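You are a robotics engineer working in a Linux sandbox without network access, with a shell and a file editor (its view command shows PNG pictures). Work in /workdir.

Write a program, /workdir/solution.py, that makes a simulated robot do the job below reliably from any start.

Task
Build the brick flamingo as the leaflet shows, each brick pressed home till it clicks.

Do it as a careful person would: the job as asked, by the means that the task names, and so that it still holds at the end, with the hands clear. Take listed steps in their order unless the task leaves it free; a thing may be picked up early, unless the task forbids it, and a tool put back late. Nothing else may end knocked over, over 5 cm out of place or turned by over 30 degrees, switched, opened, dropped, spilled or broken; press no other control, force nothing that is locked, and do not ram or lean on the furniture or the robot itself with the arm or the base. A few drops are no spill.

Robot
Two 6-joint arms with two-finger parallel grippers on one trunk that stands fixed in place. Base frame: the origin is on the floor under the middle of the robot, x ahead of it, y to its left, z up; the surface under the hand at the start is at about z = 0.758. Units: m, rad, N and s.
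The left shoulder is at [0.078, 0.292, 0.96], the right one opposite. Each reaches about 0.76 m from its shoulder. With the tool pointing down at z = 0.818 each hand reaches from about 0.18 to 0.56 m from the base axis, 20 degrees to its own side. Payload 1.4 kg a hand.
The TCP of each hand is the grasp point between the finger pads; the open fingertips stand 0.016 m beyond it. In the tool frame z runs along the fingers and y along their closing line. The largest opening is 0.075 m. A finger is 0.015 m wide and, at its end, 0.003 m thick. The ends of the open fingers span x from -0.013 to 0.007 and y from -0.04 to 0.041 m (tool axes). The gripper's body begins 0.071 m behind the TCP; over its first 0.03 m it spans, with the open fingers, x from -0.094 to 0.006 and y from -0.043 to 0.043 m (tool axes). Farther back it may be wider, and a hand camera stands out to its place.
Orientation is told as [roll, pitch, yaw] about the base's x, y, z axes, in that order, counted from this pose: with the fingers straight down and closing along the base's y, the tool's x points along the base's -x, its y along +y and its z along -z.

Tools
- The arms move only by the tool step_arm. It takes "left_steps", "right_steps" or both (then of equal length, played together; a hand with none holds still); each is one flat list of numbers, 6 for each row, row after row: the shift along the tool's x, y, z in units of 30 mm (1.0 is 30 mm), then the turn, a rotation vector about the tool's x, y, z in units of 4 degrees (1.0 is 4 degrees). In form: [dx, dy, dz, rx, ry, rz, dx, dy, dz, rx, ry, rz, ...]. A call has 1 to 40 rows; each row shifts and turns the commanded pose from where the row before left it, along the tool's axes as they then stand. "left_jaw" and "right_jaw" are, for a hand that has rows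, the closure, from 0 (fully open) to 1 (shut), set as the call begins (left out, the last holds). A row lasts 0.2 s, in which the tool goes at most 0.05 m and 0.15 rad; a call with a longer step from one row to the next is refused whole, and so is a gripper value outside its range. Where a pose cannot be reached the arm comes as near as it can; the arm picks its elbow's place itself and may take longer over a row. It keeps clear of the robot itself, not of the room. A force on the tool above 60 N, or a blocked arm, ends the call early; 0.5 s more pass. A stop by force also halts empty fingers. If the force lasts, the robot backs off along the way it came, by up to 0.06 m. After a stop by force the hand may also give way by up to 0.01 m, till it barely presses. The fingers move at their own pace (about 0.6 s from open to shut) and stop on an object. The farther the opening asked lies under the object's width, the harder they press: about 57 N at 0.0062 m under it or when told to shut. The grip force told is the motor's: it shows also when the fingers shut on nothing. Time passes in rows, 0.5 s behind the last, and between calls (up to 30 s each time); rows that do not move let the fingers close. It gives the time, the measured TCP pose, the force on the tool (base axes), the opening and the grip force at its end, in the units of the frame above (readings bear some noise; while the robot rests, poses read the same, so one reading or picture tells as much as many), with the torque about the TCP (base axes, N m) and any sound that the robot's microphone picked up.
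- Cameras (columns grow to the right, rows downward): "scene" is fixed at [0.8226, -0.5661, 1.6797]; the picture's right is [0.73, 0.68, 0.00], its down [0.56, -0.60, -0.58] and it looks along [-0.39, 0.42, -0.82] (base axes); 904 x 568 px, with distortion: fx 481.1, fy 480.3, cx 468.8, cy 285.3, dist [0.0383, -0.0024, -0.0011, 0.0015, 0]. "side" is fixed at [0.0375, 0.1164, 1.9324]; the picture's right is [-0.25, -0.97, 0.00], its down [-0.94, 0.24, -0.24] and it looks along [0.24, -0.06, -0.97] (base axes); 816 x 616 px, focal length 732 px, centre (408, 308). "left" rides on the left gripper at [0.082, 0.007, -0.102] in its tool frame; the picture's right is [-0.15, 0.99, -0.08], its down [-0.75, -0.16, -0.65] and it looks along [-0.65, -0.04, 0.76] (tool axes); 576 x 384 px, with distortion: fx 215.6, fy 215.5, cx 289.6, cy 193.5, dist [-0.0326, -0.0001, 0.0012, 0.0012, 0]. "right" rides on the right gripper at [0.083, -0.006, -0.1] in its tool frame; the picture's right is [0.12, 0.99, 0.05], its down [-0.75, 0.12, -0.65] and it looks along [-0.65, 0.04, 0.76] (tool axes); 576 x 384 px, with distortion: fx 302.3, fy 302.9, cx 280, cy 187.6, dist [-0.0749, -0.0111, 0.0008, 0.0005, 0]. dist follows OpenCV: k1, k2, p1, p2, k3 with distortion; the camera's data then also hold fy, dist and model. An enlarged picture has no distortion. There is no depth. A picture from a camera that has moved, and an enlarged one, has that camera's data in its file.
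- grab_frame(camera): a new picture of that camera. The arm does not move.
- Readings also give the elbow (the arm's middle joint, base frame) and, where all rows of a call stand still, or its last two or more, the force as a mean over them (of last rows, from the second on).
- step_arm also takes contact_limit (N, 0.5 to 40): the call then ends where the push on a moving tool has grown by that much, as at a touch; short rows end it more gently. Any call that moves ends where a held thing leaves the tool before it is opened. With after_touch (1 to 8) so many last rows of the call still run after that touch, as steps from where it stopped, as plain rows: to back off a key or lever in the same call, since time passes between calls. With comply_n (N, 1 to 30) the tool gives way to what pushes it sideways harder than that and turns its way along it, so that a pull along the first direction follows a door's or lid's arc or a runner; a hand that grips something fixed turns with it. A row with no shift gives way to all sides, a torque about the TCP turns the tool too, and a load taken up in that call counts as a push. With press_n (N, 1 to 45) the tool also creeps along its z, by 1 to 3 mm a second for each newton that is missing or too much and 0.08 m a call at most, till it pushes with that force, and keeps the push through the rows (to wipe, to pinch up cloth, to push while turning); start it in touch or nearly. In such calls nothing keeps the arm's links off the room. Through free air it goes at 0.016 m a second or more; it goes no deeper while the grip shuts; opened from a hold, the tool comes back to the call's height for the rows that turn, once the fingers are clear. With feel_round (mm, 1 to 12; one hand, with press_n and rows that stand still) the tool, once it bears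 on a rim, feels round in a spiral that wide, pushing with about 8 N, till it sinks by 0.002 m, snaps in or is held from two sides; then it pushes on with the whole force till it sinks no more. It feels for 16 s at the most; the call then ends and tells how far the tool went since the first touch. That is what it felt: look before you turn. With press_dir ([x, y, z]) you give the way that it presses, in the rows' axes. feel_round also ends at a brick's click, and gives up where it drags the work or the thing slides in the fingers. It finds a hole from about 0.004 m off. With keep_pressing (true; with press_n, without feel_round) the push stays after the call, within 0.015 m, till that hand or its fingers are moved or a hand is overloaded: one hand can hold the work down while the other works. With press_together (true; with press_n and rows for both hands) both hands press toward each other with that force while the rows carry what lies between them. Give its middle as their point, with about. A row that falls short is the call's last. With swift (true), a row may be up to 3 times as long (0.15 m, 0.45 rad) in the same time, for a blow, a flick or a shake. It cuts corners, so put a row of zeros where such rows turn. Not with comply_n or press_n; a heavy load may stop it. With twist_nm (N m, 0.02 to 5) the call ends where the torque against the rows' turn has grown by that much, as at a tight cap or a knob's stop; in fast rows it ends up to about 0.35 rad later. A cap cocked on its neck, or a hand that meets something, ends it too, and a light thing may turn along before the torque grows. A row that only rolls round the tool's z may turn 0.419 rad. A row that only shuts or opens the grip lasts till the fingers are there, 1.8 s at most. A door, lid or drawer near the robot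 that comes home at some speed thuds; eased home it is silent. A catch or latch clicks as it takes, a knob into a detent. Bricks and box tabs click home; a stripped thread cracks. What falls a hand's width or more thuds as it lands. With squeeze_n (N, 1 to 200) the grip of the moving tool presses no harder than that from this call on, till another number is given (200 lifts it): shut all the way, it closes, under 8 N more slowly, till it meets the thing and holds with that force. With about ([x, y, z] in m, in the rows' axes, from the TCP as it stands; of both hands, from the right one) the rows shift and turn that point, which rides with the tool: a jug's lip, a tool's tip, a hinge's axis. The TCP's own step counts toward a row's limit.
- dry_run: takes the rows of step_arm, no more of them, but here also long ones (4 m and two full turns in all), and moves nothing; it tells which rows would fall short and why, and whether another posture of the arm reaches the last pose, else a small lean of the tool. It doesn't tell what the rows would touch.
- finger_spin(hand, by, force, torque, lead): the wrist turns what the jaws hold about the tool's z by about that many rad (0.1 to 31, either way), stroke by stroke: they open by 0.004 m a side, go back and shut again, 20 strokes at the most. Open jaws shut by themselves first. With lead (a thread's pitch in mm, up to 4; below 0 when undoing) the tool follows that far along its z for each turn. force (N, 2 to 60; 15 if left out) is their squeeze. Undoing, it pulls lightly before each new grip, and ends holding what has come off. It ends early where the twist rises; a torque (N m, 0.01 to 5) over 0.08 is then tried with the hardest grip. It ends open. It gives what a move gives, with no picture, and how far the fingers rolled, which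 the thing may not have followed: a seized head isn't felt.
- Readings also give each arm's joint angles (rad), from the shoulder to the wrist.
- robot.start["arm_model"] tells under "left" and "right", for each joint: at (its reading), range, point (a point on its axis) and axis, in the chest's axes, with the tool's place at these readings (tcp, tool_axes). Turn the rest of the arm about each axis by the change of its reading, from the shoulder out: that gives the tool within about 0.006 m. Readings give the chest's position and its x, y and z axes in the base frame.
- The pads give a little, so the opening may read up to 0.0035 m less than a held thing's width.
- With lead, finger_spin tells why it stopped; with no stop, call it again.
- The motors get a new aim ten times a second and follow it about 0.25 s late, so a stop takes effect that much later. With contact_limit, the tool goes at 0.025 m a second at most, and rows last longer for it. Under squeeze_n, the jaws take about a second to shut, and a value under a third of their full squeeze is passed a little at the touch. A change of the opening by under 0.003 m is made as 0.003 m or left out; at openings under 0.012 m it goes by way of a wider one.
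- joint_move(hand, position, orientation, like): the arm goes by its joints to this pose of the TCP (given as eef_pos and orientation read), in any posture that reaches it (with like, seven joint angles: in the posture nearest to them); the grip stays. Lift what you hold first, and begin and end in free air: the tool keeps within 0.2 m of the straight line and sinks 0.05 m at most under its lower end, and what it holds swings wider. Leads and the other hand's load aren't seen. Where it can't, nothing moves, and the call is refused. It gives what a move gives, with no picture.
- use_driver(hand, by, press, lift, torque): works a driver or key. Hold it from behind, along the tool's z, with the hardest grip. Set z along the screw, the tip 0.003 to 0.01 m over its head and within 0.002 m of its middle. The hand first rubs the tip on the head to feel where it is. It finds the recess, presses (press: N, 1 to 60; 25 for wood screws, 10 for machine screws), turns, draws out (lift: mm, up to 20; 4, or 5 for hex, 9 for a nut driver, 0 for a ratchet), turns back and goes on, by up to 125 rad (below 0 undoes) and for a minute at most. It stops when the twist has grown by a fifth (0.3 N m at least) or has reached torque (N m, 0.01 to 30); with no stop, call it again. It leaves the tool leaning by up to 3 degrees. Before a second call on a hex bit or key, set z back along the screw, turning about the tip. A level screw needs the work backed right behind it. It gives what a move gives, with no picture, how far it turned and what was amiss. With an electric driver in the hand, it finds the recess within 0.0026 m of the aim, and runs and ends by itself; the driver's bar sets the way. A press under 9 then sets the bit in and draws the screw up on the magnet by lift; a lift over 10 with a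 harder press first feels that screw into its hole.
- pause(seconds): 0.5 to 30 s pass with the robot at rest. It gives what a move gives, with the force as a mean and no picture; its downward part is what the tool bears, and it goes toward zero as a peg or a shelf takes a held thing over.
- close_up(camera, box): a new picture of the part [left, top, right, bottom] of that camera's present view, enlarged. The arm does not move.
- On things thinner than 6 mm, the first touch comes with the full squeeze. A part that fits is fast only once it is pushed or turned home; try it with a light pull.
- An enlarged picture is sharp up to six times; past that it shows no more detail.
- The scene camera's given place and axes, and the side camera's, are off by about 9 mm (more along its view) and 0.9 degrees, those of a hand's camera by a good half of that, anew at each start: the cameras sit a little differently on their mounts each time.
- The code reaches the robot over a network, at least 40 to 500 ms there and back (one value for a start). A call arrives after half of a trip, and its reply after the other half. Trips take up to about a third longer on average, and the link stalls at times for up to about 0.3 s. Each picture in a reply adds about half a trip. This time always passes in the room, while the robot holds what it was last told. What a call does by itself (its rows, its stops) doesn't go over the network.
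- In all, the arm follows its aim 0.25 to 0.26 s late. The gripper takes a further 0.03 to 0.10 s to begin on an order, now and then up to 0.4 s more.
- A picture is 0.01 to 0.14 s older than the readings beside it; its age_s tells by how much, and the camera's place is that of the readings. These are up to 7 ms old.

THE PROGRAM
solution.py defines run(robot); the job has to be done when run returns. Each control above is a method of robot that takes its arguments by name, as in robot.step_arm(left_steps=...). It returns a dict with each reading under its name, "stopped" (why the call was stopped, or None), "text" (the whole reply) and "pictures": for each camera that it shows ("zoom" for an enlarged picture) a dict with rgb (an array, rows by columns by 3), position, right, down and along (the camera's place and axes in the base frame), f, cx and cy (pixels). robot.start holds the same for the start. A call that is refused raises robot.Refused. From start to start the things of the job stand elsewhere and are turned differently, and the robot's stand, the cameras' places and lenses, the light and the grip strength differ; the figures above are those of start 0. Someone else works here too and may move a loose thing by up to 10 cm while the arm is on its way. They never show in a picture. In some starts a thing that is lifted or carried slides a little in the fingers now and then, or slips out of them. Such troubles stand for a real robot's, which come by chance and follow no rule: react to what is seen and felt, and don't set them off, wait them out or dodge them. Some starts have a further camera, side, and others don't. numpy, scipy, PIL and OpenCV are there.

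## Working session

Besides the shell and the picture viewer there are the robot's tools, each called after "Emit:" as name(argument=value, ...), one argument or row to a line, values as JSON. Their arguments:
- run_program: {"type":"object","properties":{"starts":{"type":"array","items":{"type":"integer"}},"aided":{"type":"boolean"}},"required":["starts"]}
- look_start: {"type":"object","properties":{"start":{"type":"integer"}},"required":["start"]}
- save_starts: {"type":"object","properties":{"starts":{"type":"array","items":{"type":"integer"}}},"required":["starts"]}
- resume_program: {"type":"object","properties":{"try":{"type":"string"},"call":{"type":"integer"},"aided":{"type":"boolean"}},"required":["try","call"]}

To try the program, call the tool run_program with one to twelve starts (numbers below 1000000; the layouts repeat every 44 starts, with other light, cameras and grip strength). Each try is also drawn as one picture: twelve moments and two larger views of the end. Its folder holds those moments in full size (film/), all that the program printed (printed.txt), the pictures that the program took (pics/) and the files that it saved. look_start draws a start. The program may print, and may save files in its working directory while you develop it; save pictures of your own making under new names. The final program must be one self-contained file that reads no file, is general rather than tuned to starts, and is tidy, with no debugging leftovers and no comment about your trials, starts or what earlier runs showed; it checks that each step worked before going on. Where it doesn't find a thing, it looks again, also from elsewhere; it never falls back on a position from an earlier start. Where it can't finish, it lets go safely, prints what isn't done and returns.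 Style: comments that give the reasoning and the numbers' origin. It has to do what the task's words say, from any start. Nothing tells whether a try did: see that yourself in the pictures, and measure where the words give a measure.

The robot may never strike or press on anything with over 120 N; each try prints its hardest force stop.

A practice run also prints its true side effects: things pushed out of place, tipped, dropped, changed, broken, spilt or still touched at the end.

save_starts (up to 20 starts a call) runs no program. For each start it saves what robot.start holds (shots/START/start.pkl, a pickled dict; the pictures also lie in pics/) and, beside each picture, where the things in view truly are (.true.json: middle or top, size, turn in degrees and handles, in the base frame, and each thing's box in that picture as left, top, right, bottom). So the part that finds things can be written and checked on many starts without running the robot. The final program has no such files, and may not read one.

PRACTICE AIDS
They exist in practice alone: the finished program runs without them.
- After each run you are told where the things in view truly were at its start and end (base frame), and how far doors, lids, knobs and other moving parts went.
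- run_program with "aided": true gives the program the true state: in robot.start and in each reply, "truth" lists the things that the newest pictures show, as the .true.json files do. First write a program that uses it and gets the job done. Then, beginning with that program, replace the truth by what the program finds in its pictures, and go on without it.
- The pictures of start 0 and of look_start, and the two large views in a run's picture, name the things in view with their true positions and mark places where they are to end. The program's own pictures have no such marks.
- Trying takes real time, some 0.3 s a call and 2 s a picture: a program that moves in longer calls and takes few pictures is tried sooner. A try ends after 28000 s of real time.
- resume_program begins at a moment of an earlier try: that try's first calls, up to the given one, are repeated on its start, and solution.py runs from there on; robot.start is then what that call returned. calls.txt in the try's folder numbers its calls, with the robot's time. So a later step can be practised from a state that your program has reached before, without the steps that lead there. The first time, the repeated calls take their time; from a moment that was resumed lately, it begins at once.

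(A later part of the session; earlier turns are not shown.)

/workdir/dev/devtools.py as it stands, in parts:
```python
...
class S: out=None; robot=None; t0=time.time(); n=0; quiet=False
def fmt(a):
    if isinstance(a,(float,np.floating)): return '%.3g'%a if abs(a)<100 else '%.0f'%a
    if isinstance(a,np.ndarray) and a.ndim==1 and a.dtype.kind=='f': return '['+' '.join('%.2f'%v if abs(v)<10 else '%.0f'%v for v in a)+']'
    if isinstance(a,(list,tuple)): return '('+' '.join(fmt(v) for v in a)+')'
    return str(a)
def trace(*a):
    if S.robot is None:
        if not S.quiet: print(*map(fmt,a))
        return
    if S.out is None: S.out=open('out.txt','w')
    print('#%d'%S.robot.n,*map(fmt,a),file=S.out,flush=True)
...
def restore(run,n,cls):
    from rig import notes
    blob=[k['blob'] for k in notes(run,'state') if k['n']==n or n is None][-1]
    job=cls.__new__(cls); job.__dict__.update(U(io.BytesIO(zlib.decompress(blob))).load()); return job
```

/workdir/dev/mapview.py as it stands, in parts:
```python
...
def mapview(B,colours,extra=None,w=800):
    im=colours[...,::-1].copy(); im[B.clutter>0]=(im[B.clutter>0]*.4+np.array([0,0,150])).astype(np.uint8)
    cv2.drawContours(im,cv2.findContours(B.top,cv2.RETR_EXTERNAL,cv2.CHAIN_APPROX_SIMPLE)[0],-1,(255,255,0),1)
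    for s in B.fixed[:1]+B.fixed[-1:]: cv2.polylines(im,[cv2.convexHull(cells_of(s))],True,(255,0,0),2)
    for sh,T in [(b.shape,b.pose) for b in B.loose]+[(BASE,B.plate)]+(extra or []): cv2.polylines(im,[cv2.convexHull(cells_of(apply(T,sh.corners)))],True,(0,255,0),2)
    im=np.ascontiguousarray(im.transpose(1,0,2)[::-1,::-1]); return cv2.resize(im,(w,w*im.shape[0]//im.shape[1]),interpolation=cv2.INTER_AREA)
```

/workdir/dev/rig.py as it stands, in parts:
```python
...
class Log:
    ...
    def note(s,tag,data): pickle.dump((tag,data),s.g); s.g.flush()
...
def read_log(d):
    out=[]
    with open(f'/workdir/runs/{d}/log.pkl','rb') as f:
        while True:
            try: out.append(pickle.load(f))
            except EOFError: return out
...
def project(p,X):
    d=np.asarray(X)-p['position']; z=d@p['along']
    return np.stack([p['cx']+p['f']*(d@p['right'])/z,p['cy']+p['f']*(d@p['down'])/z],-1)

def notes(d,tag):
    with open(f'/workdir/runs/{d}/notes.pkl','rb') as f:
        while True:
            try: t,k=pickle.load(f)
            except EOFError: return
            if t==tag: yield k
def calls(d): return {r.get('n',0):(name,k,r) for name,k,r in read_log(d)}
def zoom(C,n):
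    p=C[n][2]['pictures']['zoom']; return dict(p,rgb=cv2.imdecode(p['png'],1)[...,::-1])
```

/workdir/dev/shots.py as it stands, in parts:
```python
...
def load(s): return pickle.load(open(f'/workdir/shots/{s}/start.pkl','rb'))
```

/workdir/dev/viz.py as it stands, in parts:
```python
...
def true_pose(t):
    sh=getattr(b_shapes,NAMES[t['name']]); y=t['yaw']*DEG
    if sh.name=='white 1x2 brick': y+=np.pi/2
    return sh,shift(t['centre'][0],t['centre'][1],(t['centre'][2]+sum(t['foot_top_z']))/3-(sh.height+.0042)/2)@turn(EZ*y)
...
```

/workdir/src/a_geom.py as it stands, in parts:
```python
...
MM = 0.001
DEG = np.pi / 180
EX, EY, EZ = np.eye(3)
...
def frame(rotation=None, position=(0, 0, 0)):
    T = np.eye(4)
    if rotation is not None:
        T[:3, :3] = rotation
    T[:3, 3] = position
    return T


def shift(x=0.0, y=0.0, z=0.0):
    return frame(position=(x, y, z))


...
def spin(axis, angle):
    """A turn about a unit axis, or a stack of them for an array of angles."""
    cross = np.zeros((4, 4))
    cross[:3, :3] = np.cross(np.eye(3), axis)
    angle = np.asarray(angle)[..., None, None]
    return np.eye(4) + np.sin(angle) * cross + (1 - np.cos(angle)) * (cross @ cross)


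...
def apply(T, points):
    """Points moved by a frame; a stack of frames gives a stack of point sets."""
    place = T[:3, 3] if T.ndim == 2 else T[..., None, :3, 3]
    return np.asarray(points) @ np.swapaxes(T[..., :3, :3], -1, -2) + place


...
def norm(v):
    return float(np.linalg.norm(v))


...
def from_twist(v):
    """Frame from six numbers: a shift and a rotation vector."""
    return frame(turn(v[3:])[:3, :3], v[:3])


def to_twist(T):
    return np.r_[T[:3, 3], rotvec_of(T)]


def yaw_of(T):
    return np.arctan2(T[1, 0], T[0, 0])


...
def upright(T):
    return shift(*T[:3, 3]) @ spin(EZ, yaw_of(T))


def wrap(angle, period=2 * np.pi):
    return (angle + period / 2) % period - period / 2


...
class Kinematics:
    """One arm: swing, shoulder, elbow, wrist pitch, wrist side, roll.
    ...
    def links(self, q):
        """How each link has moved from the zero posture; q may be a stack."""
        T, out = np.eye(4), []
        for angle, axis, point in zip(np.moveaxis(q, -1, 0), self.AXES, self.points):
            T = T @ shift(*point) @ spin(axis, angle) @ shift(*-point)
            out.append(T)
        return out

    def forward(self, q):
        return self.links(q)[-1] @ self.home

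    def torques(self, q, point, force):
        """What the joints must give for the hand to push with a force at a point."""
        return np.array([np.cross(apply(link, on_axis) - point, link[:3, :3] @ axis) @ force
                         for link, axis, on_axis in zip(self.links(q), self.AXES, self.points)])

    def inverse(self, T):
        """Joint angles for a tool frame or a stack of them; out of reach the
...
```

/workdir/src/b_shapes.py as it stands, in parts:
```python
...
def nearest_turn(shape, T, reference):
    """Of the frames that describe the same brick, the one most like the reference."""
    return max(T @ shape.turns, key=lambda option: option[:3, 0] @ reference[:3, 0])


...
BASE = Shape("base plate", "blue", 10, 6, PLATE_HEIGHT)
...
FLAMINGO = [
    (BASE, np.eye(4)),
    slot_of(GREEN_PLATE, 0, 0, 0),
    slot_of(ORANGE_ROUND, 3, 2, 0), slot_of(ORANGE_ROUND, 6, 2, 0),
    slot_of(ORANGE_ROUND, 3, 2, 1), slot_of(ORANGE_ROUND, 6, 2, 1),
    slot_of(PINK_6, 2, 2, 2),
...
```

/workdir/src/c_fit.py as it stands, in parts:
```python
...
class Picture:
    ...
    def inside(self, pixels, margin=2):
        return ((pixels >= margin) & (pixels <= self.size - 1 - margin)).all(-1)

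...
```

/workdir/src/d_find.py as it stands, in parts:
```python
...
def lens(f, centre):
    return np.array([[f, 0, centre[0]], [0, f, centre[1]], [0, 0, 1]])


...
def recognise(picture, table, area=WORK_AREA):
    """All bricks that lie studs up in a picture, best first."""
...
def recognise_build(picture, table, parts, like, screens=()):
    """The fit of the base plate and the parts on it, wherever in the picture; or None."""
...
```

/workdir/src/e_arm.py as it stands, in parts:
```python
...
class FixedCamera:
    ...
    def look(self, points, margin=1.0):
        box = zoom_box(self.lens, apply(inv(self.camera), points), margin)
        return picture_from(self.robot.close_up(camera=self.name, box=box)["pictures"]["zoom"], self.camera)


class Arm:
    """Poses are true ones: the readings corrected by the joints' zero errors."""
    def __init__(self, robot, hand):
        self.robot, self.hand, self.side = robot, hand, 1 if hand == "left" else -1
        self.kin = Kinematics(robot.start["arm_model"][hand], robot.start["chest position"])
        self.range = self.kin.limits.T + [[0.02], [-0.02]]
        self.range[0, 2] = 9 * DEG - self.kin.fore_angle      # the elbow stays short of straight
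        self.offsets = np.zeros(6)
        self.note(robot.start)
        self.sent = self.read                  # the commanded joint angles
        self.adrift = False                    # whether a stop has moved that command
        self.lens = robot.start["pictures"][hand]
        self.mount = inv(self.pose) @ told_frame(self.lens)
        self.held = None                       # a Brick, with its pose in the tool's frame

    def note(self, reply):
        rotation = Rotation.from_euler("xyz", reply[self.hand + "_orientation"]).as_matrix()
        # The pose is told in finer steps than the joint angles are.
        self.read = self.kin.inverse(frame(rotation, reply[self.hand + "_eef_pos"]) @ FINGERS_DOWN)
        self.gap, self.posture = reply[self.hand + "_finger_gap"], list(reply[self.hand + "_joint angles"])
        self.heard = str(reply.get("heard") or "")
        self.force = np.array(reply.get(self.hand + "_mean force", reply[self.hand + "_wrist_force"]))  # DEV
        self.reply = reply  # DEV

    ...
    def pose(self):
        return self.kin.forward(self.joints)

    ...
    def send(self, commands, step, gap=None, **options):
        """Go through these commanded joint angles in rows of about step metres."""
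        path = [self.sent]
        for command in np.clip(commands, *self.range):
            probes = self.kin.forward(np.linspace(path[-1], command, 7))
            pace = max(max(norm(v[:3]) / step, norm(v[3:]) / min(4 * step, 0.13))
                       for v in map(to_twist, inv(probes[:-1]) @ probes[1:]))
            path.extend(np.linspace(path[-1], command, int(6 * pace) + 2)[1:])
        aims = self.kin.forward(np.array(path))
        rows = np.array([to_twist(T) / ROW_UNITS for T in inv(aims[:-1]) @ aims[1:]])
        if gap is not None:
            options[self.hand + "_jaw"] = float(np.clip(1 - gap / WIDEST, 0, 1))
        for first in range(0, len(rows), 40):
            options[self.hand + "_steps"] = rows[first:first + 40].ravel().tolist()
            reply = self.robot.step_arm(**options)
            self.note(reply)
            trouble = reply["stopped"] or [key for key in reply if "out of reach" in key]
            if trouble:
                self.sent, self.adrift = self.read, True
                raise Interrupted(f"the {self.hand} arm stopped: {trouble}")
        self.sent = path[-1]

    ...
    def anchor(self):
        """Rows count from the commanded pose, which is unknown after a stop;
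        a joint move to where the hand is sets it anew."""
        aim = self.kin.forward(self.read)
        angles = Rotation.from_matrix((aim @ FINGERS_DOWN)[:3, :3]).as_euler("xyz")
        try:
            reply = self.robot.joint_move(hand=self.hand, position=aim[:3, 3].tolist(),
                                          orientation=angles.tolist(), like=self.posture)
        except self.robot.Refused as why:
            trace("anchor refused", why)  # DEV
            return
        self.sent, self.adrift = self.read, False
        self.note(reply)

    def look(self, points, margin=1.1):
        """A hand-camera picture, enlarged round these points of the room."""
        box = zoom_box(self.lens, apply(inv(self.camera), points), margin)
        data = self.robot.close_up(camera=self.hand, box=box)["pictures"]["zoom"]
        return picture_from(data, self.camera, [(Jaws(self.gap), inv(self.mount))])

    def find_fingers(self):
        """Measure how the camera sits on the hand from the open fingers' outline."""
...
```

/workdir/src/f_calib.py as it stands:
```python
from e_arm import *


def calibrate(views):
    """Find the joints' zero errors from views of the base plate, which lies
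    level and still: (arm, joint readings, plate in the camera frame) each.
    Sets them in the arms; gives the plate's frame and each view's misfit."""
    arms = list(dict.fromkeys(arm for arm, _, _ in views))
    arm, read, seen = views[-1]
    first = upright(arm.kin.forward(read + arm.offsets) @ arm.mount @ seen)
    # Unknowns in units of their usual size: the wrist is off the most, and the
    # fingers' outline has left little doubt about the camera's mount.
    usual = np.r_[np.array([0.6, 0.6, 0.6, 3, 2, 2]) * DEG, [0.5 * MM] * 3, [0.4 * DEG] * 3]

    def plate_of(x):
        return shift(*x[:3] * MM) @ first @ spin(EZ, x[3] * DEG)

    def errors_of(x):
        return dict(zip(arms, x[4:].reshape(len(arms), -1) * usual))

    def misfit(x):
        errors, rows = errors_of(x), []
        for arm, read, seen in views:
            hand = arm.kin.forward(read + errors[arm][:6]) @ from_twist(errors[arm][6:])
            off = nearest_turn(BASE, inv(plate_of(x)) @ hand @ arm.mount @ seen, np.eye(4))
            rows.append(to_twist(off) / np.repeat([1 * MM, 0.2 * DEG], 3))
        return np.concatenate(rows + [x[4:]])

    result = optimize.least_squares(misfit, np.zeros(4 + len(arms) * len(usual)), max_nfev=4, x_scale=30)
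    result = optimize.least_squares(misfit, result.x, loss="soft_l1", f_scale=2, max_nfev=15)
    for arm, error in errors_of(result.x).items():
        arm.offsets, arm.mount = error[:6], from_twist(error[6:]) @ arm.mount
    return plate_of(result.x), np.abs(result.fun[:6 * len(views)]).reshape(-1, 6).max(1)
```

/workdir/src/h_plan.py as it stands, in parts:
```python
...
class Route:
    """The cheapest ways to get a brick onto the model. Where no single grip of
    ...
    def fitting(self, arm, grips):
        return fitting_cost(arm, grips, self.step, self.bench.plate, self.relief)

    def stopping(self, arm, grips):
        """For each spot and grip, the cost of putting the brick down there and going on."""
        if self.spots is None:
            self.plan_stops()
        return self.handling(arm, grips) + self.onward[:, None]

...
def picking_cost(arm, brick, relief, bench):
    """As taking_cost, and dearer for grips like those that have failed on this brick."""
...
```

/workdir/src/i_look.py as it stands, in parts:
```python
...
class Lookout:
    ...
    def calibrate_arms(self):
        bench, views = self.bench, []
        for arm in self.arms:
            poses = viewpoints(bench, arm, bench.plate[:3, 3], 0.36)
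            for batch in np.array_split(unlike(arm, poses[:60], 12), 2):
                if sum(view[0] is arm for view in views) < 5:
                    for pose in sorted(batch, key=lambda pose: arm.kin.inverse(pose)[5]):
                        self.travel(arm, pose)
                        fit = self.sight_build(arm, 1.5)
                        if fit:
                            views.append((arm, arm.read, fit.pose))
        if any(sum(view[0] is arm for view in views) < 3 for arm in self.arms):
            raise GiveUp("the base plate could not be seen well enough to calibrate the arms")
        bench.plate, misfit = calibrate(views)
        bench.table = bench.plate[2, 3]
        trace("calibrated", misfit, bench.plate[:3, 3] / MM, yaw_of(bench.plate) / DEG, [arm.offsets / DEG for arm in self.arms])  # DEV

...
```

```bash
cd /workdir && grep -B900 "state, built 0" runs/022_start13/out.txt | cut -c1-260 | grep -v again | head -50; grep -A30 "^#538 plan" runs/022_start13/out.txt | cut -c1-200;  grep -A9 "^#500 plan" runs/022_start13/out.txt | cut -c1-200
```

```text
#3 left fingers 1.11 [2.80 -1.74 -7.08 0.13 -0.27 -0.50]
#6 right fingers 1.2 [0.11 0.44 -1.30 0.04 0.32 0.24]
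#8    build ((0.983 1.15))
#9    build ((0.945 1.14))
#13    build ((0.913 1.13))
#15    build ((0.734 0.974))
#17    build ((0.828 1.02))
#19    build ((0.77 1.03))
#21    build ((0.914 1.09))
#23    build ((0.886 1.09))
#27    build ((0.874 1.07))
#29    build ((0.751 0.992))
#31    build ((0.876 0.968))
#33    build ((0.762 1.05) (0.344 0.193) (0.27 0.138) (0.365 0.352) (0.221 0.259) (0.183 0.082) (0.197 0.0747) (0.333 0.175) (0.267 0.149))
#35    build ((0.915 1.15))
#37    build ((0.952 1.12))
#37 calibrated [0.82 1.92 0.86 1.31 4.23 0.99 0.57 0.84 2.04 0.85 1.54 1.79] [356 157 762] -88.1 ([2.29 -0.20 0.61 2.76 0.95 -0.05] [1.55 0.31 0.06 -2.06 1.48 -0.77])
#82    new orange round brick [380 -372 757] -83.9 0
#84    new pink 2x3 brick [583 -350 756] -47.6 0
#86    new pink round brick [443 -217 764] -126 0
#88    new orange round brick [504 -25 764] -82.8 0
#90    new white slope [241 65 763] 159 0
#90    new red slope [273 -9.13 761] -127 0
#92    new pink 2x2 plate [374 27 759] -55.5 0
#96    new pink 2x4 brick [453 41 762] -115 0
#98    new orange round brick [229 167 762] -105 0
#100    new black slope [460 180 760] -171 0
#102    new pink round brick [255 258 771] -116 0
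#104    new green 2x2 plate [286 374 765] 0.699 0
#106    new pink 2x6 brick [439 526 766] -90.4 8.48
#127    new orange round brick [149 566 766] -119 0
#219    new black slope [161 267 762] -142 0
#373    new black slope [680 96 728] 1.65 9.95
#373    new black slope [643 96 720] -90.9 7.47
#437 search done, missing (white 1x2 brick)
#437 facing [0.14 0.15 0.16 0.15 0.16 0.17 0.32 0.19 0.21 0.35 0.24 0.30 0.36 0.52 0.45] [0.20 0.16 0.15 0.16 0.15 0.17 0.33 0.18 0.20 0.35 0.23 0.27 0.32 0.46 0.38]
#437 -- state, built 0 t 549 cpu 51.8
#538 plan (0.718)
#538 pick left orange round brick [149 566 766] lean 0 pad [0.00 0.00 13] [1.22 0.46 0.52 -0.98 -0.00 -0.16]
#540    again orange round brick 0.795 True [-0.25 1.45 -0.24] 0.965 ((orange round brick 149)) 149
#542    down 0.83 [0.79 -0.31 -0.63] [-1.25 -1.73 1.70]
#546    settled [-0.23 -0.79 -1.47]
#549    hold 0.713 1
#549    held [-0.63 0.24 3.06 -0.25 1.01 -0.01] 30.7
#549 deliver [inf inf inf inf] inf
#500 plan (1.57)
#500 pick left orange round brick [504 -25 764] lean 10 pad [-0.00 0.00 17] [-0.51 1.20 -0.81 -0.45 -0.16 1.95]
#502    again orange round brick 0.939 True [10 -3.15 7.76] 0.711 ((orange round brick 177)) 176
#504    down 0.818 [3.20 -1.24 1.50] [-5.28 0.83 0.99]
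#508    settled [3.06 -1.24 7.01]
#508 INTERRUPTED something keeps the fingers from the orange round brick
#510 -- state, built 2 t 695 cpu 57.4
#510 search done, missing ()
#510 plan (2.36)
#510 pick left orange round brick [518 -29 773] lean 10 pad [0.00 0.00 17] [-0.74 1.26 -0.97 -0.37 0.16 -2.03]
```

View /workdir/runs/022_start13/film.png

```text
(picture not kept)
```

```bash
cd /workdir && cat > /tmp/a.py <<'X'
import sys; sys.path.insert(0,'/workdir/dev')
from rig import *
import devtools
from j_build import *
from mapview import mapview
C=calls('022_start13')
ims=[zoom(C,n)['rgb'] for n in (219,373,502,504)]
C=calls('022_start9')
ims+=[zoom(C,n)['rgb'] for n in (231,302)]
cv2.imwrite('/tmp/a.png',np.vstack([np.hstack(ims[:2]),np.hstack(ims[2:4]),np.hstack(ims[4:])])[...,::-1])
b=devtools.restore('022_start9',309,Builder)
br=[x for x in b.bench.loose if x.shape is WHITE_SLOPE][0]
r=Route(b.bench,b.arms,br)
for a in b.arms:
    print(a.hand,picking_cost(a,br,r.relief,b.bench).min(),r.fitting(a,GRIPS[WHITE_SLOPE]).min(),r.stopping(a,GRIPS[WHITE_SLOPE]).min())
print(len(r.spots),r.onward.min())
col=list(notes('022_start9','chart'))[0]['colours']
cv2.imwrite('/tmp/b.png',mapview(b.bench,col))
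X
python3 /tmp/a.py; cat dev/mapview.py
```

```text
left inf 0.5321294296667326 4.4888279510836275
right inf 0.8889328824140955 4.777541798662689
236 3.877673342932553
from viz import *
from g_bench import *
def mapview(B,colours,extra=None,w=800):
    im=colours[...,::-1].copy(); im[B.clutter>0]=(im[B.clutter>0]*.4+np.array([0,0,150])).astype(np.uint8)
    cv2.drawContours(im,cv2.findContours(B.top,cv2.RETR_EXTERNAL,cv2.CHAIN_APPROX_SIMPLE)[0],-1,(255,255,0),1)
    for s in B.fixed[:1]+B.fixed[-1:]: cv2.polylines(im,[cv2.convexHull(cells_of(s))],True,(255,0,0),2)
    for sh,T in [(b.shape,b.pose) for b in B.loose]+[(BASE,B.plate)]+(extra or []): cv2.polylines(im,[cv2.convexHull(cells_of(apply(T,sh.corners)))],True,(0,255,0),2)
    im=np.ascontiguousarray(im.transpose(1,0,2)[::-1,::-1]); return cv2.resize(im,(w,w*im.shape[0]//im.shape[1]),interpolation=cv2.INTER_AREA)
```

View /tmp/a.png

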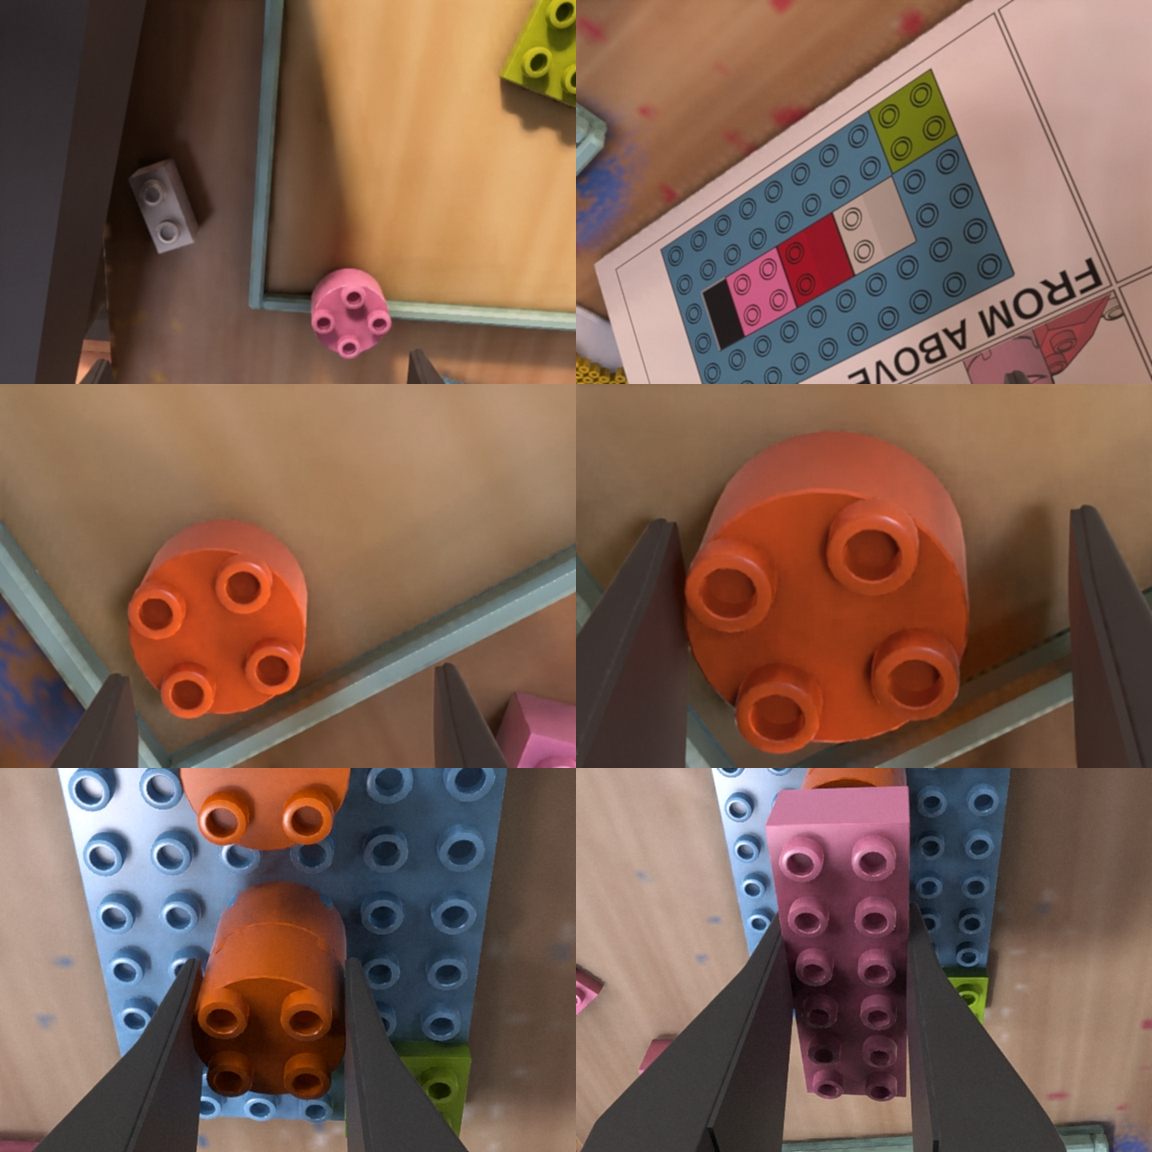

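View /tmp/b.png

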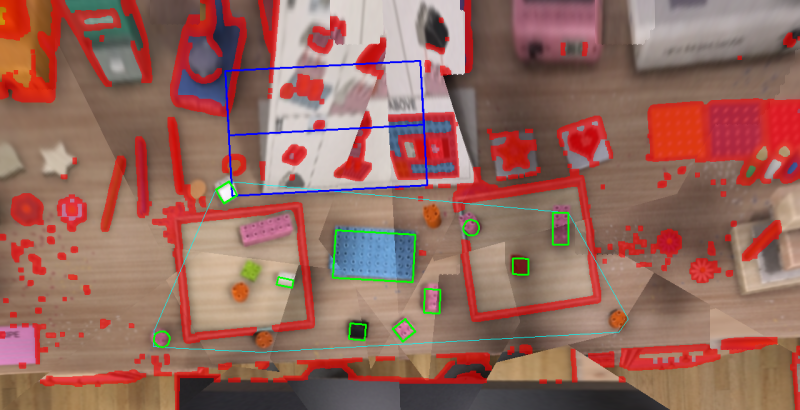

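```bash
cd /workdir
cat dev/shots.py dev/viz.py; cat > /tmp/cal_data.py <<'X'
import sys; sys.path.insert(0,'/workdir/dev')
from rig import *
import devtools, json, os
devtools.S.quiet=True
from j_build import *
from viz import true_pose
class Fake:
    def __init__(s,C): s.C=C; s.start=C[0][2]
    def close_up(s,**k): return {'pictures':{'zoom':zoom(s.C,s.n)}}
def truth(start):
    out={}
    import glob
    for f in glob.glob(f'/workdir/shots/{start}/pics/*.true.json'):
        d=json.load(open(f)); d=d if isinstance(d,list) else d['things']
        for t in d:
            sh,T=true_pose(t); out[tuple(T[:3,3].round(3))]=(sh,T)
    return list(out.values())
if __name__=='__main__':
  for run in sys.argv[1:]:
    C=calls(run); R=Fake(C); arms={h:Arm(R,h) for h in('left','right')}; tr=truth(run.split('start')[1])
    pl=[T for s,T in tr if s is BASE][0]; got=set(); data=[]
    for n in sorted(C)[1:150]:
        name,k,r=C[n]; R.n=n
        if name!='close_up':
            for a in arms.values(): a.note(r)
            if k.get('left_jaw',0)>.9 or k.get('right_jaw',0)>.9: break
        elif k['camera'] in arms:
            a=arms[k['camera']]
            if a.hand not in got:
                if a.find_fingers(): got.add(a.hand)
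                continue
            pic=a.look(np.zeros((1,3)))
            if pic.f<1.5*a.lens['f']: continue
            f=recognise_build(pic,pl[2,3],FLAMINGO[:1],pl)
            if f and pic.inside(pic.project(apply(f.pose,BASE.corners)),-5).all(): data.append((a.hand,a.read,BASE.name,f.pose,pl,n))
            for s in recognise(pic,pl[2,3]):
                c=[(norm((T-s.pose)[:3,3]),T) for sh,T in tr if sh is s.shape]
                if c and min(c,key=lambda c:c[0])[0]<.05: data.append((a.hand,a.read,s.shape.name,s.fit.pose,min(c,key=lambda c:c[0])[1],n))
    print(run,len(data),sum(d[2]==BASE.name for d in data))
    pickle.dump((data,{h:(a.kin,a.mount) for h,a in arms.items()}),open(f'/tmp/cal_{run}.pkl','wb'))
X
python3 /tmp/cal_data.py 016_start4 016_start24 016_start32 022_start9 022_start13
```

```text
import pickle, json, glob, os, numpy as np
def starts(): return sorted(int(s) for s in os.listdir('/workdir/shots'))
def truth(s):
    things={}
    for f in glob.glob(f'/workdir/shots/{s}/pics/*.true.json'):
        for t in json.load(open(f))['things']:
            things[(t['name'],tuple(t['centre']))]=t
    return list(things.values())
def load(s): return pickle.load(open(f'/workdir/shots/{s}/start.pkl','rb'))
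from rig import *
from f_calib import *
from montage import montage
NAMES={'light blue base plate':'BASE','light green two-by-two building plate':'GREEN_PLATE','orange round brick':'ORANGE_ROUND','pink two-by-six brick':'PINK_6','pink two-by-four brick':'PINK_4','pink two-by-three brick':'PINK_3','pink round brick':'PINK_ROUND','pink two-by-two building plate':'PINK_PLATE','white two-by-two sloped brick':'WHITE_SLOPE','red two-by-two sloped brick':'RED_SLOPE','black two-by-two sloped brick':'BLACK_SLOPE','white one-by-two brick':'WHITE_1'}
import b_shapes
def true_pose(t):
    sh=getattr(b_shapes,NAMES[t['name']]); y=t['yaw']*DEG
    if sh.name=='white 1x2 brick': y+=np.pi/2
    return sh,shift(t['centre'][0],t['centre'][1],(t['centre'][2]+sum(t['foot_top_z']))/3-(sh.height+.0042)/2)@turn(EZ*y)
def overlay(pic,items,k=2,crop=None):
    im=cv2.resize(pic.rgb[...,::-1].astype(np.uint8),None,fx=k,fy=k,interpolation=cv2.INTER_CUBIC)
    cols=[(0,255,0),(0,255,255),(255,255,0),(0,0,255)]
    allp=[]
    for i,(o,p) in enumerate(items):
        px=o.draw(p)[0] if len(o) else np.zeros((0,2)); allp.append(px)
        for u in (px+.5)*k-.5: cv2.circle(im,(int(u[0]*16),int(u[1]*16)),10,cols[i%4],-1,cv2.LINE_AA,4)
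    if crop and len(allp[0]):
        c=(allp[0].min(0)+allp[0].max(0))/2*k; w=np.ptp(allp[0],axis=0).max()*k*1.25
        im=cv2.resize(cv2.getRectSubPix(im,(int(w),int(w)),(float(c[0]),float(c[1]))),(crop,crop),interpolation=cv2.INTER_AREA)
    return im
def undistorted(p,k=1):
    K=np.array([[p['f'],0,p['cx']-.5],[0,p.get('fy',p['f']),p['cy']-.5],[0,0,1]]); N=K.copy(); N[1,1]=N[0,0]
    N[:2,:2]*=k; N[:2,2]=(N[:2,2]+.5)*k-.5; h,w=p['rgb'].shape[:2]
    m=cv2.initUndistortRectifyMap(K,np.array(p.get('dist',[0.]*5),float),None,N,(w*k,h*k),cv2.CV_32FC1)
    return dict(p,rgb=cv2.remap(np.asarray(p['rgb']),*m,cv2.INTER_CUBIC),f=p['f']*k,cx=p['cx']*k,cy=p['cy']*k)Traceback (most recent call last):
  File "/tmp/cal_data.py", line 20, in <module>
    C=calls(run); R=Fake(C); arms={h:Arm(R,h) for h in('left','right')}; tr=truth(run.split('start')[1])
                                     ~~~^^^^^
  File "/workdir/src/e_arm.py", line 56, in __init__
    self.kin = Kinematics(robot.start["arm_model"][hand], robot.start["chest position"])
                          ~~~~~~~~~~~^^^^^^^^^^^^^
KeyError: 'arm_model'
```

```bash
cd /workdir && python3 - <<'X'
import sys; sys.path.insert(0,'/workdir/dev')
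from rig import *
L=read_log('016_start4'); print(len(L),[(n,list(k.keys())[:1],list(r['pictures'])) for n,k,r in L[:6]], L[3][2]['pictures'].get('zoom',{}).keys())
X
python3 /tmp/cal_data.py 022_start9 022_start13
```

```text
148 [('start', [], ['scene', 'right', 'left', 'side']), ('step_arm', ['left_steps'], []), ('close_up', ['camera'], ['zoom']), ('step_arm', ['right_steps'], []), ('close_up', ['camera'], ['zoom']), ('joint_move', ['hand'], [])] dict_keys([])
022_start9 62 11
022_start13 95 13
```

```bash
cd /workdir && python3 - <<'X'
p='dev/rig.py'; s=open(p).read()
s=s.replace("{r.get('n',0):(name,k,r) for name,k,r in read_log(d)}","{r.get('n',i):(name,k,r) for i,(name,k,r) in enumerate(read_log(d))}")
s=s.replace("return dict(p,rgb=cv2.imdecode(p['png'],1)[...,::-1])","return dict(p,rgb=cv2.imdecode(p['png'],1)[...,::-1]) if 'png' in p else p")
open(p,'w').write(s)
X
python3 /tmp/cal_data.py 016_start4 016_start24 016_start32
cat > /tmp/cal_fit.py <<'X'
import sys; sys.path.insert(0,'/workdir/dev')
from rig import *
import devtools, glob
from devtools import fmt
from j_build import *
def grav(kin,q):
    # torque from unit masses: hand (1kg) and links
    L=kin.links(q); T=L[-1]@kin.home
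    t=kin.torques(q,apply(T,[-.03,0,-.11]),-EZ*9.8*.9)
    t2=kin.torques(q,apply(L[2],kin.points[3]),-EZ*9.8*1.0); t2[3:]=0
    t3=kin.torques(q,apply(L[1],kin.points[2]),-EZ*9.8*1.2); t3[2:]=0
    return t+t2+t3
if __name__=='__main__':
 for f in sorted(glob.glob('/tmp/cal_0*.pkl')):
    data,arms=pickle.load(open(f,'rb'))
    for h,(kin,mount) in arms.items():
        D=[d for d in data if d[0]==h]
        if len(D)<8: continue
        Q=np.array([d[1] for d in D]); G=np.array([grav(kin,q) for q in Q]); S=np.array([d[3] for d in D]); TT=np.array([d[4] for d in D]); isb=np.array([d[2]==BASE.name for d in D])
        for name,use in (('offs',[1,1,0,0,0]),('scale',[1,1,0,1,0]),('flex',[1,1,1,0,0]),('base',[1,1,0,0,1]),('all',[1,1,1,1,1])):
            u=np.r_[np.array([1,1,1,3,2,2])*DEG*use[0],np.r_[[.7*MM]*3,[.4*DEG]*3]*use[1],np.array([0,.003,.003,.02,.02,.02])*use[2],.01*use[3],np.ones(3)*4*MM*use[4]]
            def res(x,raw=False):
                p=x*u; S2=S.copy(); S2[:,:3,3]*=(1+p[18])*np.where(isb,1,.995)[:,None]
                W=shift(*p[19:22])@kin.forward(Q+p[:6]+G*p[12:18])@from_twist(p[6:12])@mount@S2
                e=(W-TT)[:,:3,3]/MM; tilt=W[isb][:,:2,2]/DEG; yaw=wrap(np.arctan2(W[isb,1,0],W[isb,0,0])-yaw_of(TT[isb][0]),np.pi)/DEG
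                if raw: return e,tilt,yaw
                return np.r_[(e/np.where(isb,1,2.)[:,None]).ravel(),tilt.ravel()/.2,(yaw-yaw.mean())/.2,yaw.mean()/.4,x]
            r=optimize.least_squares(res,np.zeros(22),loss='soft_l1',f_scale=3); e,t,y=res(r.x,True); p=r.x*u
            print(f[9:-4],h,name,len(D),'cost %.0f'%r.cost,'plate',fmt(np.sqrt((e[isb]**2).mean(0))),'br',fmt(np.median(np.abs(e[~isb]),0)*1.5),'tilt %.2f'%t.std(),'off',fmt(p[:6]/DEG),*(['m',fmt(p[6:9]/MM),'fl',fmt(p[13:18]*1000),'s %.3f'%p[18],fmt(p[19:]/MM)] if name=='all' else []))
X
python3 /tmp/cal_fit.py
```

```text
022_start13 left offs 43 cost 309 plate [3.58 3.68 2.71] br [4.53 3.46 3.17] tilt 0.53 off [0.57 1.01 -1.74 3.09 0.97 -0.48]
022_start13 left scale 43 cost 300 plate [3.42 3.63 2.37] br [5.06 4.35 2.97] tilt 0.54 off [0.60 0.97 -1.98 3.38 0.98 -0.47]
022_start13 left flex 43 cost 217 plate [2.20 2.80 1.58] br [3.50 3.56 2.15] tilt 0.38 off [0.70 2.89 -1.60 2.41 0.91 -0.65]
022_start13 left base 43 cost 70 plate [1.75 0.93 0.78] br [1.30 1.16 1.82] tilt 0.18 off [-0.06 -0.35 0.46 3.01 0.89 -0.37]
022_start13 left all 43 cost 55 plate [1.07 0.88 0.53] br [0.79 1.31 1.85] tilt 0.16 off [-0.10 -0.51 1.36 1.85 0.94 -0.36] m [-0.22 -0.14 -0.32] fl [0.30 0.56 16 -5.02 15] s -0.005 [15 -3.39 1.31]
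022_start13 right offs 52 cost 151 plate [1.61 1.26 2.21] br [2.23 1.95 2.24] tilt 0.27 off [0.02 0.05 1.01 -2.33 1.35 -1.11]
022_start13 right scale 52 cost 126 plate [1.19 1.20 1.90] br [2.36 2.38 2.20] tilt 0.28 off [0.04 -0.11 1.15 -2.35 1.36 -1.14]
022_start13 right flex 52 cost 108 plate [1.22 0.75 0.91] br [1.96 1.86 1.85] tilt 0.35 off [-0.06 -1.44 1.47 -2.40 1.43 -1.11]
022_start13 right base 52 cost 52 plate [0.81 0.53 0.84] br [1.28 1.07 1.91] tilt 0.25 off [-0.49 0.17 0.72 -2.62 1.48 -1.14]
022_start13 right all 52 cost 48 plate [0.71 0.61 0.84] br [1.24 0.96 1.76] tilt 0.25 off [-0.59 -0.13 0.29 -2.57 1.51 -1.04] m [-0.61 0.75 -0.38] fl [0.36 1.77 1.91 1.45 -1.85] s -0.004 [-7.42 -2.24 1.38]
022_start9 left offs 36 cost 78 plate [0.92 0.50 0.68] br [1.82 2.55 1.23] tilt 0.18 off [-0.87 -0.28 0.29 -0.50 1.87 -1.21]
022_start9 left scale 36 cost 77 plate [0.97 0.59 0.66] br [1.80 2.55 1.44] tilt 0.18 off [-0.86 -0.19 0.33 -0.62 1.86 -1.22]
022_start9 left flex 36 cost 71 plate [0.61 0.49 0.62] br [1.38 2.35 1.44] tilt 0.16 off [-0.84 -0.31 0.45 -0.52 1.83 -1.26]
022_start9 left base 36 cost 69 plate [0.76 0.21 0.86] br [1.76 2.15 1.25] tilt 0.16 off [-0.73 -0.55 1.10 -0.97 1.84 -1.38]
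022_start9 left all 36 cost 60 plate [0.57 0.38 0.76] br [1.22 1.19 1.22] tilt 0.15 off [-0.52 -0.94 0.59 -0.75 1.81 -1.53] m [-0.37 -0.72 -0.36] fl [0.69 1.02 13 -5.13 8.52] s -0.006 [1.30 -3.40 -0.90]
022_start9 right offs 26 cost 85 plate [0.75 1.54 1.05] br [1.82 3.12 0.84] tilt 0.28 off [0.49 0.42 -0.55 0.60 -2.71 3.23]
022_start9 right scale 26 cost 85 plate [0.73 1.70 1.09] br [1.86 2.76 0.82] tilt 0.28 off [0.50 0.45 -0.51 0.54 -2.71 3.23]
022_start9 right flex 26 cost 67 plate [0.70 1.08 0.75] br [1.04 1.67 1.05] tilt 0.17 off [0.66 1.81 -0.83 0.93 -2.78 3.09]
022_start9 right base 26 cost 54 plate [1.13 0.75 0.45] br [1.33 1.46 1.44] tilt 0.25 off [0.56 -0.39 -0.08 1.24 -2.75 3.23]
022_start9 right all 26 cost 42 plate [0.46 1.07 0.44] br [1.17 1.12 1.29] tilt 0.18 off [0.72 -0.33 -0.15 1.32 -2.83 3.09] m [-0.09 0.83 0.17] fl [-0.11 -0.36 17 -8.06 9.68] s -0.007 [5.30 4.49 -5.50]Traceback (most recent call last):
  File "/tmp/cal_data.py", line 25, in <module>
    for a in arms.values(): a.note(r)
                            ~~~~~~^^^
  File "/workdir/src/e_arm.py", line 68, in note
    rotation = Rotation.from_euler("xyz", reply[self.hand + "_orientation"]).as_matrix()
                                          ~~~~~^^^^^^^^^^^^^^^^^^^^^^^^^^^^
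KeyError: 'left_orientation'
```

```bash
cd /workdir && sed -i "s/if name!='close_up':/if name=='grab_frame': continue\n        if name!='close_up':/" /tmp/cal_data.py && python3 /tmp/cal_data.py 016_start4 016_start24 016_start32 009_start15 009_start6 009_start8 007_start25 008_start11 2>&1 | tail -12
python3 - <<'X'
s=open('/tmp/cal_fit.py').read()
s=s.replace("(('offs',[1,1,0,0,0]),('scale',[1,1,0,1,0]),('flex',[1,1,1,0,0]),('base',[1,1,0,0,1]),('all',[1,1,1,1,1]))","(('base',[1,1,0,0,1]),('all',[1,1,1,1,1]))").replace("4*MM*use[4]","12*MM*use[4]")
a=s.index("            print(f[9:-4]")
s=s[:a]+'''            q0=kin.inverse(pose(pickle.load(open('/workdir/shots/%s/start.pkl'%f[:-4].split('start')[1],'rb')),h)); q1=kin.inverse(shift(.40,kin.base[1]*.6,.82)@FINGERS_DOWN)
            E=[((shift(*p[19:22])@kin.forward(q+p[:6]+grav(kin,q)*p[12:18])-kin.forward(q))[:3,3]/MM).round(1) for q in (q0,q1)]
            if name=='base': c0=r.cost; continue
            print(f[9:-4],h[0],len(D),'cost %.0f %.0f'%(c0,r.cost),'off',(p[:6]/DEG).round(1),'fl',(p[13:18]*1000).round(),'s %.3f'%p[18],(p[19:]/MM).round(),*E)
'''
open('/tmp/cal_fit.py','w').write(s)
X
python3 /tmp/cal_fit.py
```

```text
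Traceback (most recent call last):
  File "/tmp/cal_data.py", line 26, in <module>
    for a in arms.values(): a.note(r)
                            ~~~~~~^^^
  File "/workdir/src/e_arm.py", line 68, in note
    rotation = Rotation.from_euler("xyz", reply[self.hand + "_orientation"]).as_matrix()
                                          ~~~~~^^^^^^^^^^^^^^^^^^^^^^^^^^^^
KeyError: 'left_orientation'
022_start13 l 43 cost 65 50 off [-0.1 -0.6  1.4  1.8  0.9 -0.4] fl [ 0.  1. 17. -4. 15.] s -0.005 [15. -3.  2.] [ 1.5  0.6 -1.2] [0.7 3.5 0. ]
022_start13 r 52 cost 50 47 off [-0.6 -0.1  0.3 -2.7  1.5 -1. ] fl [ 0.  2.  2.  1. -2.] s -0.003 [-8. -2.  2.] [ 0.1 -1.5 -3.2] [-1.6  0.9 -2.4]
022_start9 l 36 cost 69 60 off [-0.5 -1.   0.6 -0.7  1.8 -1.5] fl [ 1.  1. 13. -5.  8.] s -0.006 [ 1. -4. -1.] [ 0.9  0.6 -1.6] [ 1.7 -0.3 -1.1]
022_start9 r 26 cost 52 40 off [ 0.8 -0.6 -0.4  1.8 -2.8  3.1] fl [ 0. -1. 17. -8. 10.] s -0.008 [ 6.  5. -9.] [ 0.6 -1.3 -1.9] [ 4.7 -1.6 -2.5]
```

```bash
cd /workdir && python3 - <<'X'
import sys; sys.path.insert(0,'/workdir/dev')
from rig import *
for run in ('016_start4','009_start15'):
  L=read_log(run); print(len(L),[(i,n,list(r.keys())[:4]) for i,(n,k,r) in enumerate(L) if 'left_orientation' not in r and n!='close_up'][:5])
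X
sed -i "s/if name=='grab_frame': continue/if name!='close_up' and 'left_orientation' not in r: continue/" /tmp/cal_data.py; (python3 /tmp/cal_data.py 016_start4 016_start24 016_start32 007_start25 2>&1 | tail -5) & python3 /tmp/cal_data.py 009_start15 009_start6 009_start8  008_start11 2>&1 | tail -5; wait; python3 /tmp/cal_fit.py
```

```text
148 [(30, 'note', ['n', 'camera', 'mount', 'gap']), (33, 'note', ['n', 'camera', 'mount', 'gap']), (36, 'note', ['n', 'camera', 'mount', 'gap']), (39, 'note', ['n', 'camera', 'mount', 'gap']), (42, 'note', ['n', 'camera', 'mount', 'gap'])]
18 []
009_start15 0 0
009_start6 0 0
009_start8 0 0
008_start11 0 0
016_start4 36 9
016_start24 37 9
016_start32 28 10
007_start25 12 0
016_start24 l 11 cost 113 103 off [ 0.7 -1.3 -0.8 -3.6 -3.3 -0.8] fl [ 2. -4. 23.  9. 15.] s 0.003 [-17.   6.  -5.] [ -5.4 -13.1   4.5] [ 7.5 -6.3  0.9]
016_start24 r 26 cost 34 30 off [ 0.2 -0.6 -0.1 -0.7 -0.4  0.9] fl [ 1.  0. 10. -3. 14.] s -0.003 [-3.  1. -0.] [ 0.3  0.7 -0.3] [-0.   1.2 -1.5]
016_start32 l 11 cost 9 6 off [-0.4 -0.2  0.3  0.7  2.6 -0.8] fl [  0.   1.   7. -13.   9.] s -0.002 [ 5. -4.  1.] [-0.9  2.1 -0.1] [-0.1  3.  -0.1]
016_start32 r 17 cost 27 21 off [-0.2 -0.   0.9 -1.6 -0.6 -2. ] fl [ 1. -3. 14. -6. 12.] s -0.001 [-7.  1.  3.] [-2.5 -2.7 -0.1] [-2.1  0.5 -1.8]
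016_start4 l 22 cost 45 42 off [ 0.4 -0.4  0.1  1.1  0.8  2.1] fl [ 0.  1. 11.  6.  1.] s 0.001 [ 5. -3. -0.] [-0.4 -0.2  0.7] [1.2 1.6 0.7]
016_start4 r 14 cost 26 19 off [-0.1  0.2 -0.2  2.3 -0.9 -4.4] fl [  0.  -4.   4. -46.  -0.] s -0.002 [ 2. -1. -6.] [-3.3  0.5 -0.7] [-0.7 -1.4 -2.7]
022_start13 l 43 cost 65 50 off [-0.1 -0.6  1.4  1.8  0.9 -0.4] fl [ 0.  1. 17. -4. 15.] s -0.005 [15. -3.  2.] [ 1.5  0.6 -1.2] [0.7 3.5 0. ]
022_start13 r 52 cost 50 47 off [-0.6 -0.1  0.3 -2.7  1.5 -1. ] fl [ 0.  2.  2.  1. -2.] s -0.003 [-8. -2.  2.] [ 0.1 -1.5 -3.2] [-1.6  0.9 -2.4]
022_start9 l 36 cost 69 60 off [-0.5 -1.   0.6 -0.7  1.8 -1.5] fl [ 1.  1. 13. -5.  8.] s -0.006 [ 1. -4. -1.] [ 0.9  0.6 -1.6] [ 1.7 -0.3 -1.1]
022_start9 r 26 cost 52 40 off [ 0.8 -0.6 -0.4  1.8 -2.8  3.1] fl [ 0. -1. 17. -8. 10.] s -0.008 [ 6.  5. -9.] [ 0.6 -1.3 -1.9] [ 4.7 -1.6 -2.5]
```

```bash
cd /workdir && python3 - <<'X'
p='src/e_arm.py'; s=open(p).read()
s=s.replace('''        self.kin = Kinematics(robot.start["arm_model"][hand], robot.start["chest position"])
''','''        self.model, self.chest = robot.start["arm_model"][hand], np.array(robot.start["chest position"])
        self.told = self.kin = Kinematics(self.model, self.chest)     # as the robot reckons, and as calibrated
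''')
s=s.replace('''        self.sent = self.read                  # the commanded joint angles
''','''        self.first = self.sent = self.read     # the joint angles at the start, and the commanded ones
''')
s=s.replace("self.read = self.kin.inverse(frame(","self.read = self.told.inverse(frame(")
s=s.replace("aims = self.kin.forward(np.array(path))","aims = self.told.forward(np.array(path))")
s=s.replace("aim = self.kin.forward(self.read)","aim = self.told.forward(self.read)")
open(p,'w').write(s)
open('src/f_calib.py','w').write('''from e_arm import *


def calibrate(views):
    """Find the arms' errors from views of the base plate, which lies level and
    still: (arm, joint readings, plate in the camera frame) each. Sets them in
    the arms and gives the plate's frame."""
    arms = list(dict.fromkeys(arm for arm, _, _ in views))
    arm, read, seen = views[-1]
    first = upright(arm.told.forward(read) @ arm.mount @ seen)
    # Unknowns in units of their usual size. Of the joints' zeros the wrist's are off
    # the most; the fingers' outline has left little doubt about the camera's mount;
    # and in the starting posture the tool's place, unlike its turn, is read well.
    usual = np.r_[np.array([0.5, 0.5, 0.5, 2.5, 2.5, 2.5]) * DEG, [0.5 * MM] * 3, [0.4 * DEG] * 3, [1.5 * MM] * 3]

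    def unpack(x):
        errors = {}
        for arm, error in zip(arms, x[4:].reshape(len(arms), -1) * usual):
            stand = (arm.told.forward(arm.first) - arm.told.forward(arm.first + error[:6]))[:3, 3] + error[12:]
            errors[arm] = stand, error[:6], from_twist(error[6:12]) @ arm.mount
        return shift(*x[:3] * MM) @ first @ spin(EZ, x[3] * DEG), errors

    def misfit(x, weights):
        (plate, errors), rows = unpack(x), []
        for (arm, read, seen), weight in zip(views, weights):
            stand, offsets, mount = errors[arm]
            off = inv(plate) @ shift(*stand) @ arm.told.forward(read + offsets) @ mount @ seen
            rows.append(weight * to_twist(nearest_turn(BASE, off, np.eye(4))) / np.repeat([1.5 * MM, 0.3 * DEG], 3))
        return np.concatenate(rows + [x[4:]])

    x, weights = np.zeros(4 + len(arms) * len(usual)), np.ones(len(views))
    for _ in range(3):                  # views that disagree with the rest lose weight
        x = optimize.least_squares(misfit, x, args=[weights], max_nfev=4, x_scale=30).x
        worst = np.abs(misfit(x, np.ones(len(views)))[:6 * len(views)]).reshape(-1, 6).max(1)
        weights = 1 / np.hypot(1, worst / 2)
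    plate, errors = unpack(x)
    for arm, (stand, arm.offsets, arm.mount) in errors.items():
        arm.kin = Kinematics(arm.model, arm.chest + stand)
    trace("calibrated", worst, plate[:3, 3] / MM, yaw_of(plate) / DEG, [arm.offsets / DEG for arm in arms])  # DEV
    return plate
''')
s=open('src/f_calib.py').read()
s=s.replace('''    for arm, (stand, arm.offsets, arm.mount) in errors.items():
        arm.kin = Kinematics(arm.model, arm.chest + stand)
''','''    for arm, (stand, offsets, mount) in errors.items():
        arm.kin, arm.offsets, arm.mount = Kinematics(arm.model, arm.chest + stand), offsets, mount
''')
open('src/f_calib.py','w').write(s)
p='src/i_look.py'; s=open(p).read()
s=s.replace("bench.plate, misfit = calibrate(views)","bench.plate = calibrate(views)")
s='\n'.join(l for l in s.split('\n') if 'trace("calibrated"' not in l)
open(p,'w').write(s)
X
cat > dev/replay.py <<'X'
"""calibrated pictures from logged runs (uses /tmp/cal_RUN.pkl from /tmp/cal_data.py)"""
import sys; sys.path[:0]=['/workdir/dev','/tmp']
from cal_data import *
devtools.S.quiet=False
def calibrated(run):
    C=calls(run); R=Fake(C); arms={h:Arm(R,h) for h in('left','right')}
    data,am=pickle.load(open(f'/tmp/cal_{run}.pkl','rb'))
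    for h in arms: arms[h].mount=am[h][1]
    plate=calibrate([(arms[d[0]],d[1],d[3]) for d in data if d[2]==BASE.name])
    return C,R,arms,plate,data
def pictures(C,R,arms,last=150):
    for n in sorted(C)[1:last]:
        name,k,r=C[n]; R.n=n
        if name!='close_up':
            if 'left_orientation' in r:
                for a in arms.values(): a.note(r)
        elif k['camera'] in arms: yield n,arms[k['camera']],arms[k['camera']].look(np.zeros((1,3)))
if __name__=='__main__':
  for run in sys.argv[1:]:
    C,R,arms,plate,data=calibrated(run)
    e=np.array([(arms[h].kin.forward(q+arms[h].offsets)@arms[h].mount@S-T)[:3,3] for h,q,nm,S,T,n in data if nm!=BASE.name])/MM
    print(run,'plate',(plate-[d[4] for d in data if d[2]==BASE.name][0])[:3,3]/MM,'bricks',np.median(e,0),np.percentile(np.abs(e),90,0))
X
cp /tmp/cal_data.py dev/; python3 dev/replay.py 016_start4 016_start24 016_start32 022_start9 022_start13
```

```text
calibrated [0.77 0.55 0.52 0.80 0.66 0.57 0.97 1.52 1.60] [492 188 756] -86.9 ([0.48 -0.14 0.06 1.39 0.83 2.39] [-0.07 0.14 -0.12 1.37 -0.82 -4.16])
016_start4 plate [ 2.17  0.67 -0.04] bricks [ 3.28  0.68 -1.18] [5.35 5.38 6.83]
calibrated [2.31 2.44 2.07 1.37 0.85 2.66 1.88 1.31 1.49] [482 -97 752] -95.9 ([-0.26 -0.13 -0.33 -5.07 -3.28 -0.54] [-0.37 0.12 -0.01 -0.91 -0.28 1.18])
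016_start24 plate [ 3.03  4.57 -0.96] bricks [ 3.71  5.03 -1.88] [6.36 7.43 4.88]
calibrated [0.34 0.81 0.63 0.56 1.03 0.87 0.79 1.26 1.63 0.67] [543 62 763] -98.7 ([-0.16 0.10 0.43 0.91 2.67 -0.69] [-0.14 0.08 0.11 -0.99 -0.50 -1.91])
016_start32 plate [ 3.04  0.52 -0.58] bricks [ 4.71  0.47 -1.62] [6.15 2.8  4.8 ]
calibrated [0.61 0.77 0.93 0.71 1.29 0.57 0.54 0.90 1.37 1.71 0.59] [416 55 761] -93.4 ([0.27 -0.26 0.09 0.98 -2.89 3.82] [0.13 -0.19 0.31 -0.49 1.89 -1.63])
022_start9 plate [ 3.66  0.92 -0.51] bricks [ 1.4   0.72 -2.23] [5.23 4.12 3.5 ]
calibrated [1.42 0.58 1.70 0.45 0.82 2.76 0.60 0.47 0.64 1.31 0.98 1.29 0.99] [364 143 763] -90.2 ([-0.45 0.14 0.29 -2.08 1.39 -0.95] [0.27 -0.21 0.28 3.14 0.95 -0.17])
022_start13 plate [0.2  1.11 0.31] bricks [ 0.49  0.73 -0.92] [3.52 2.83 3.28]
```

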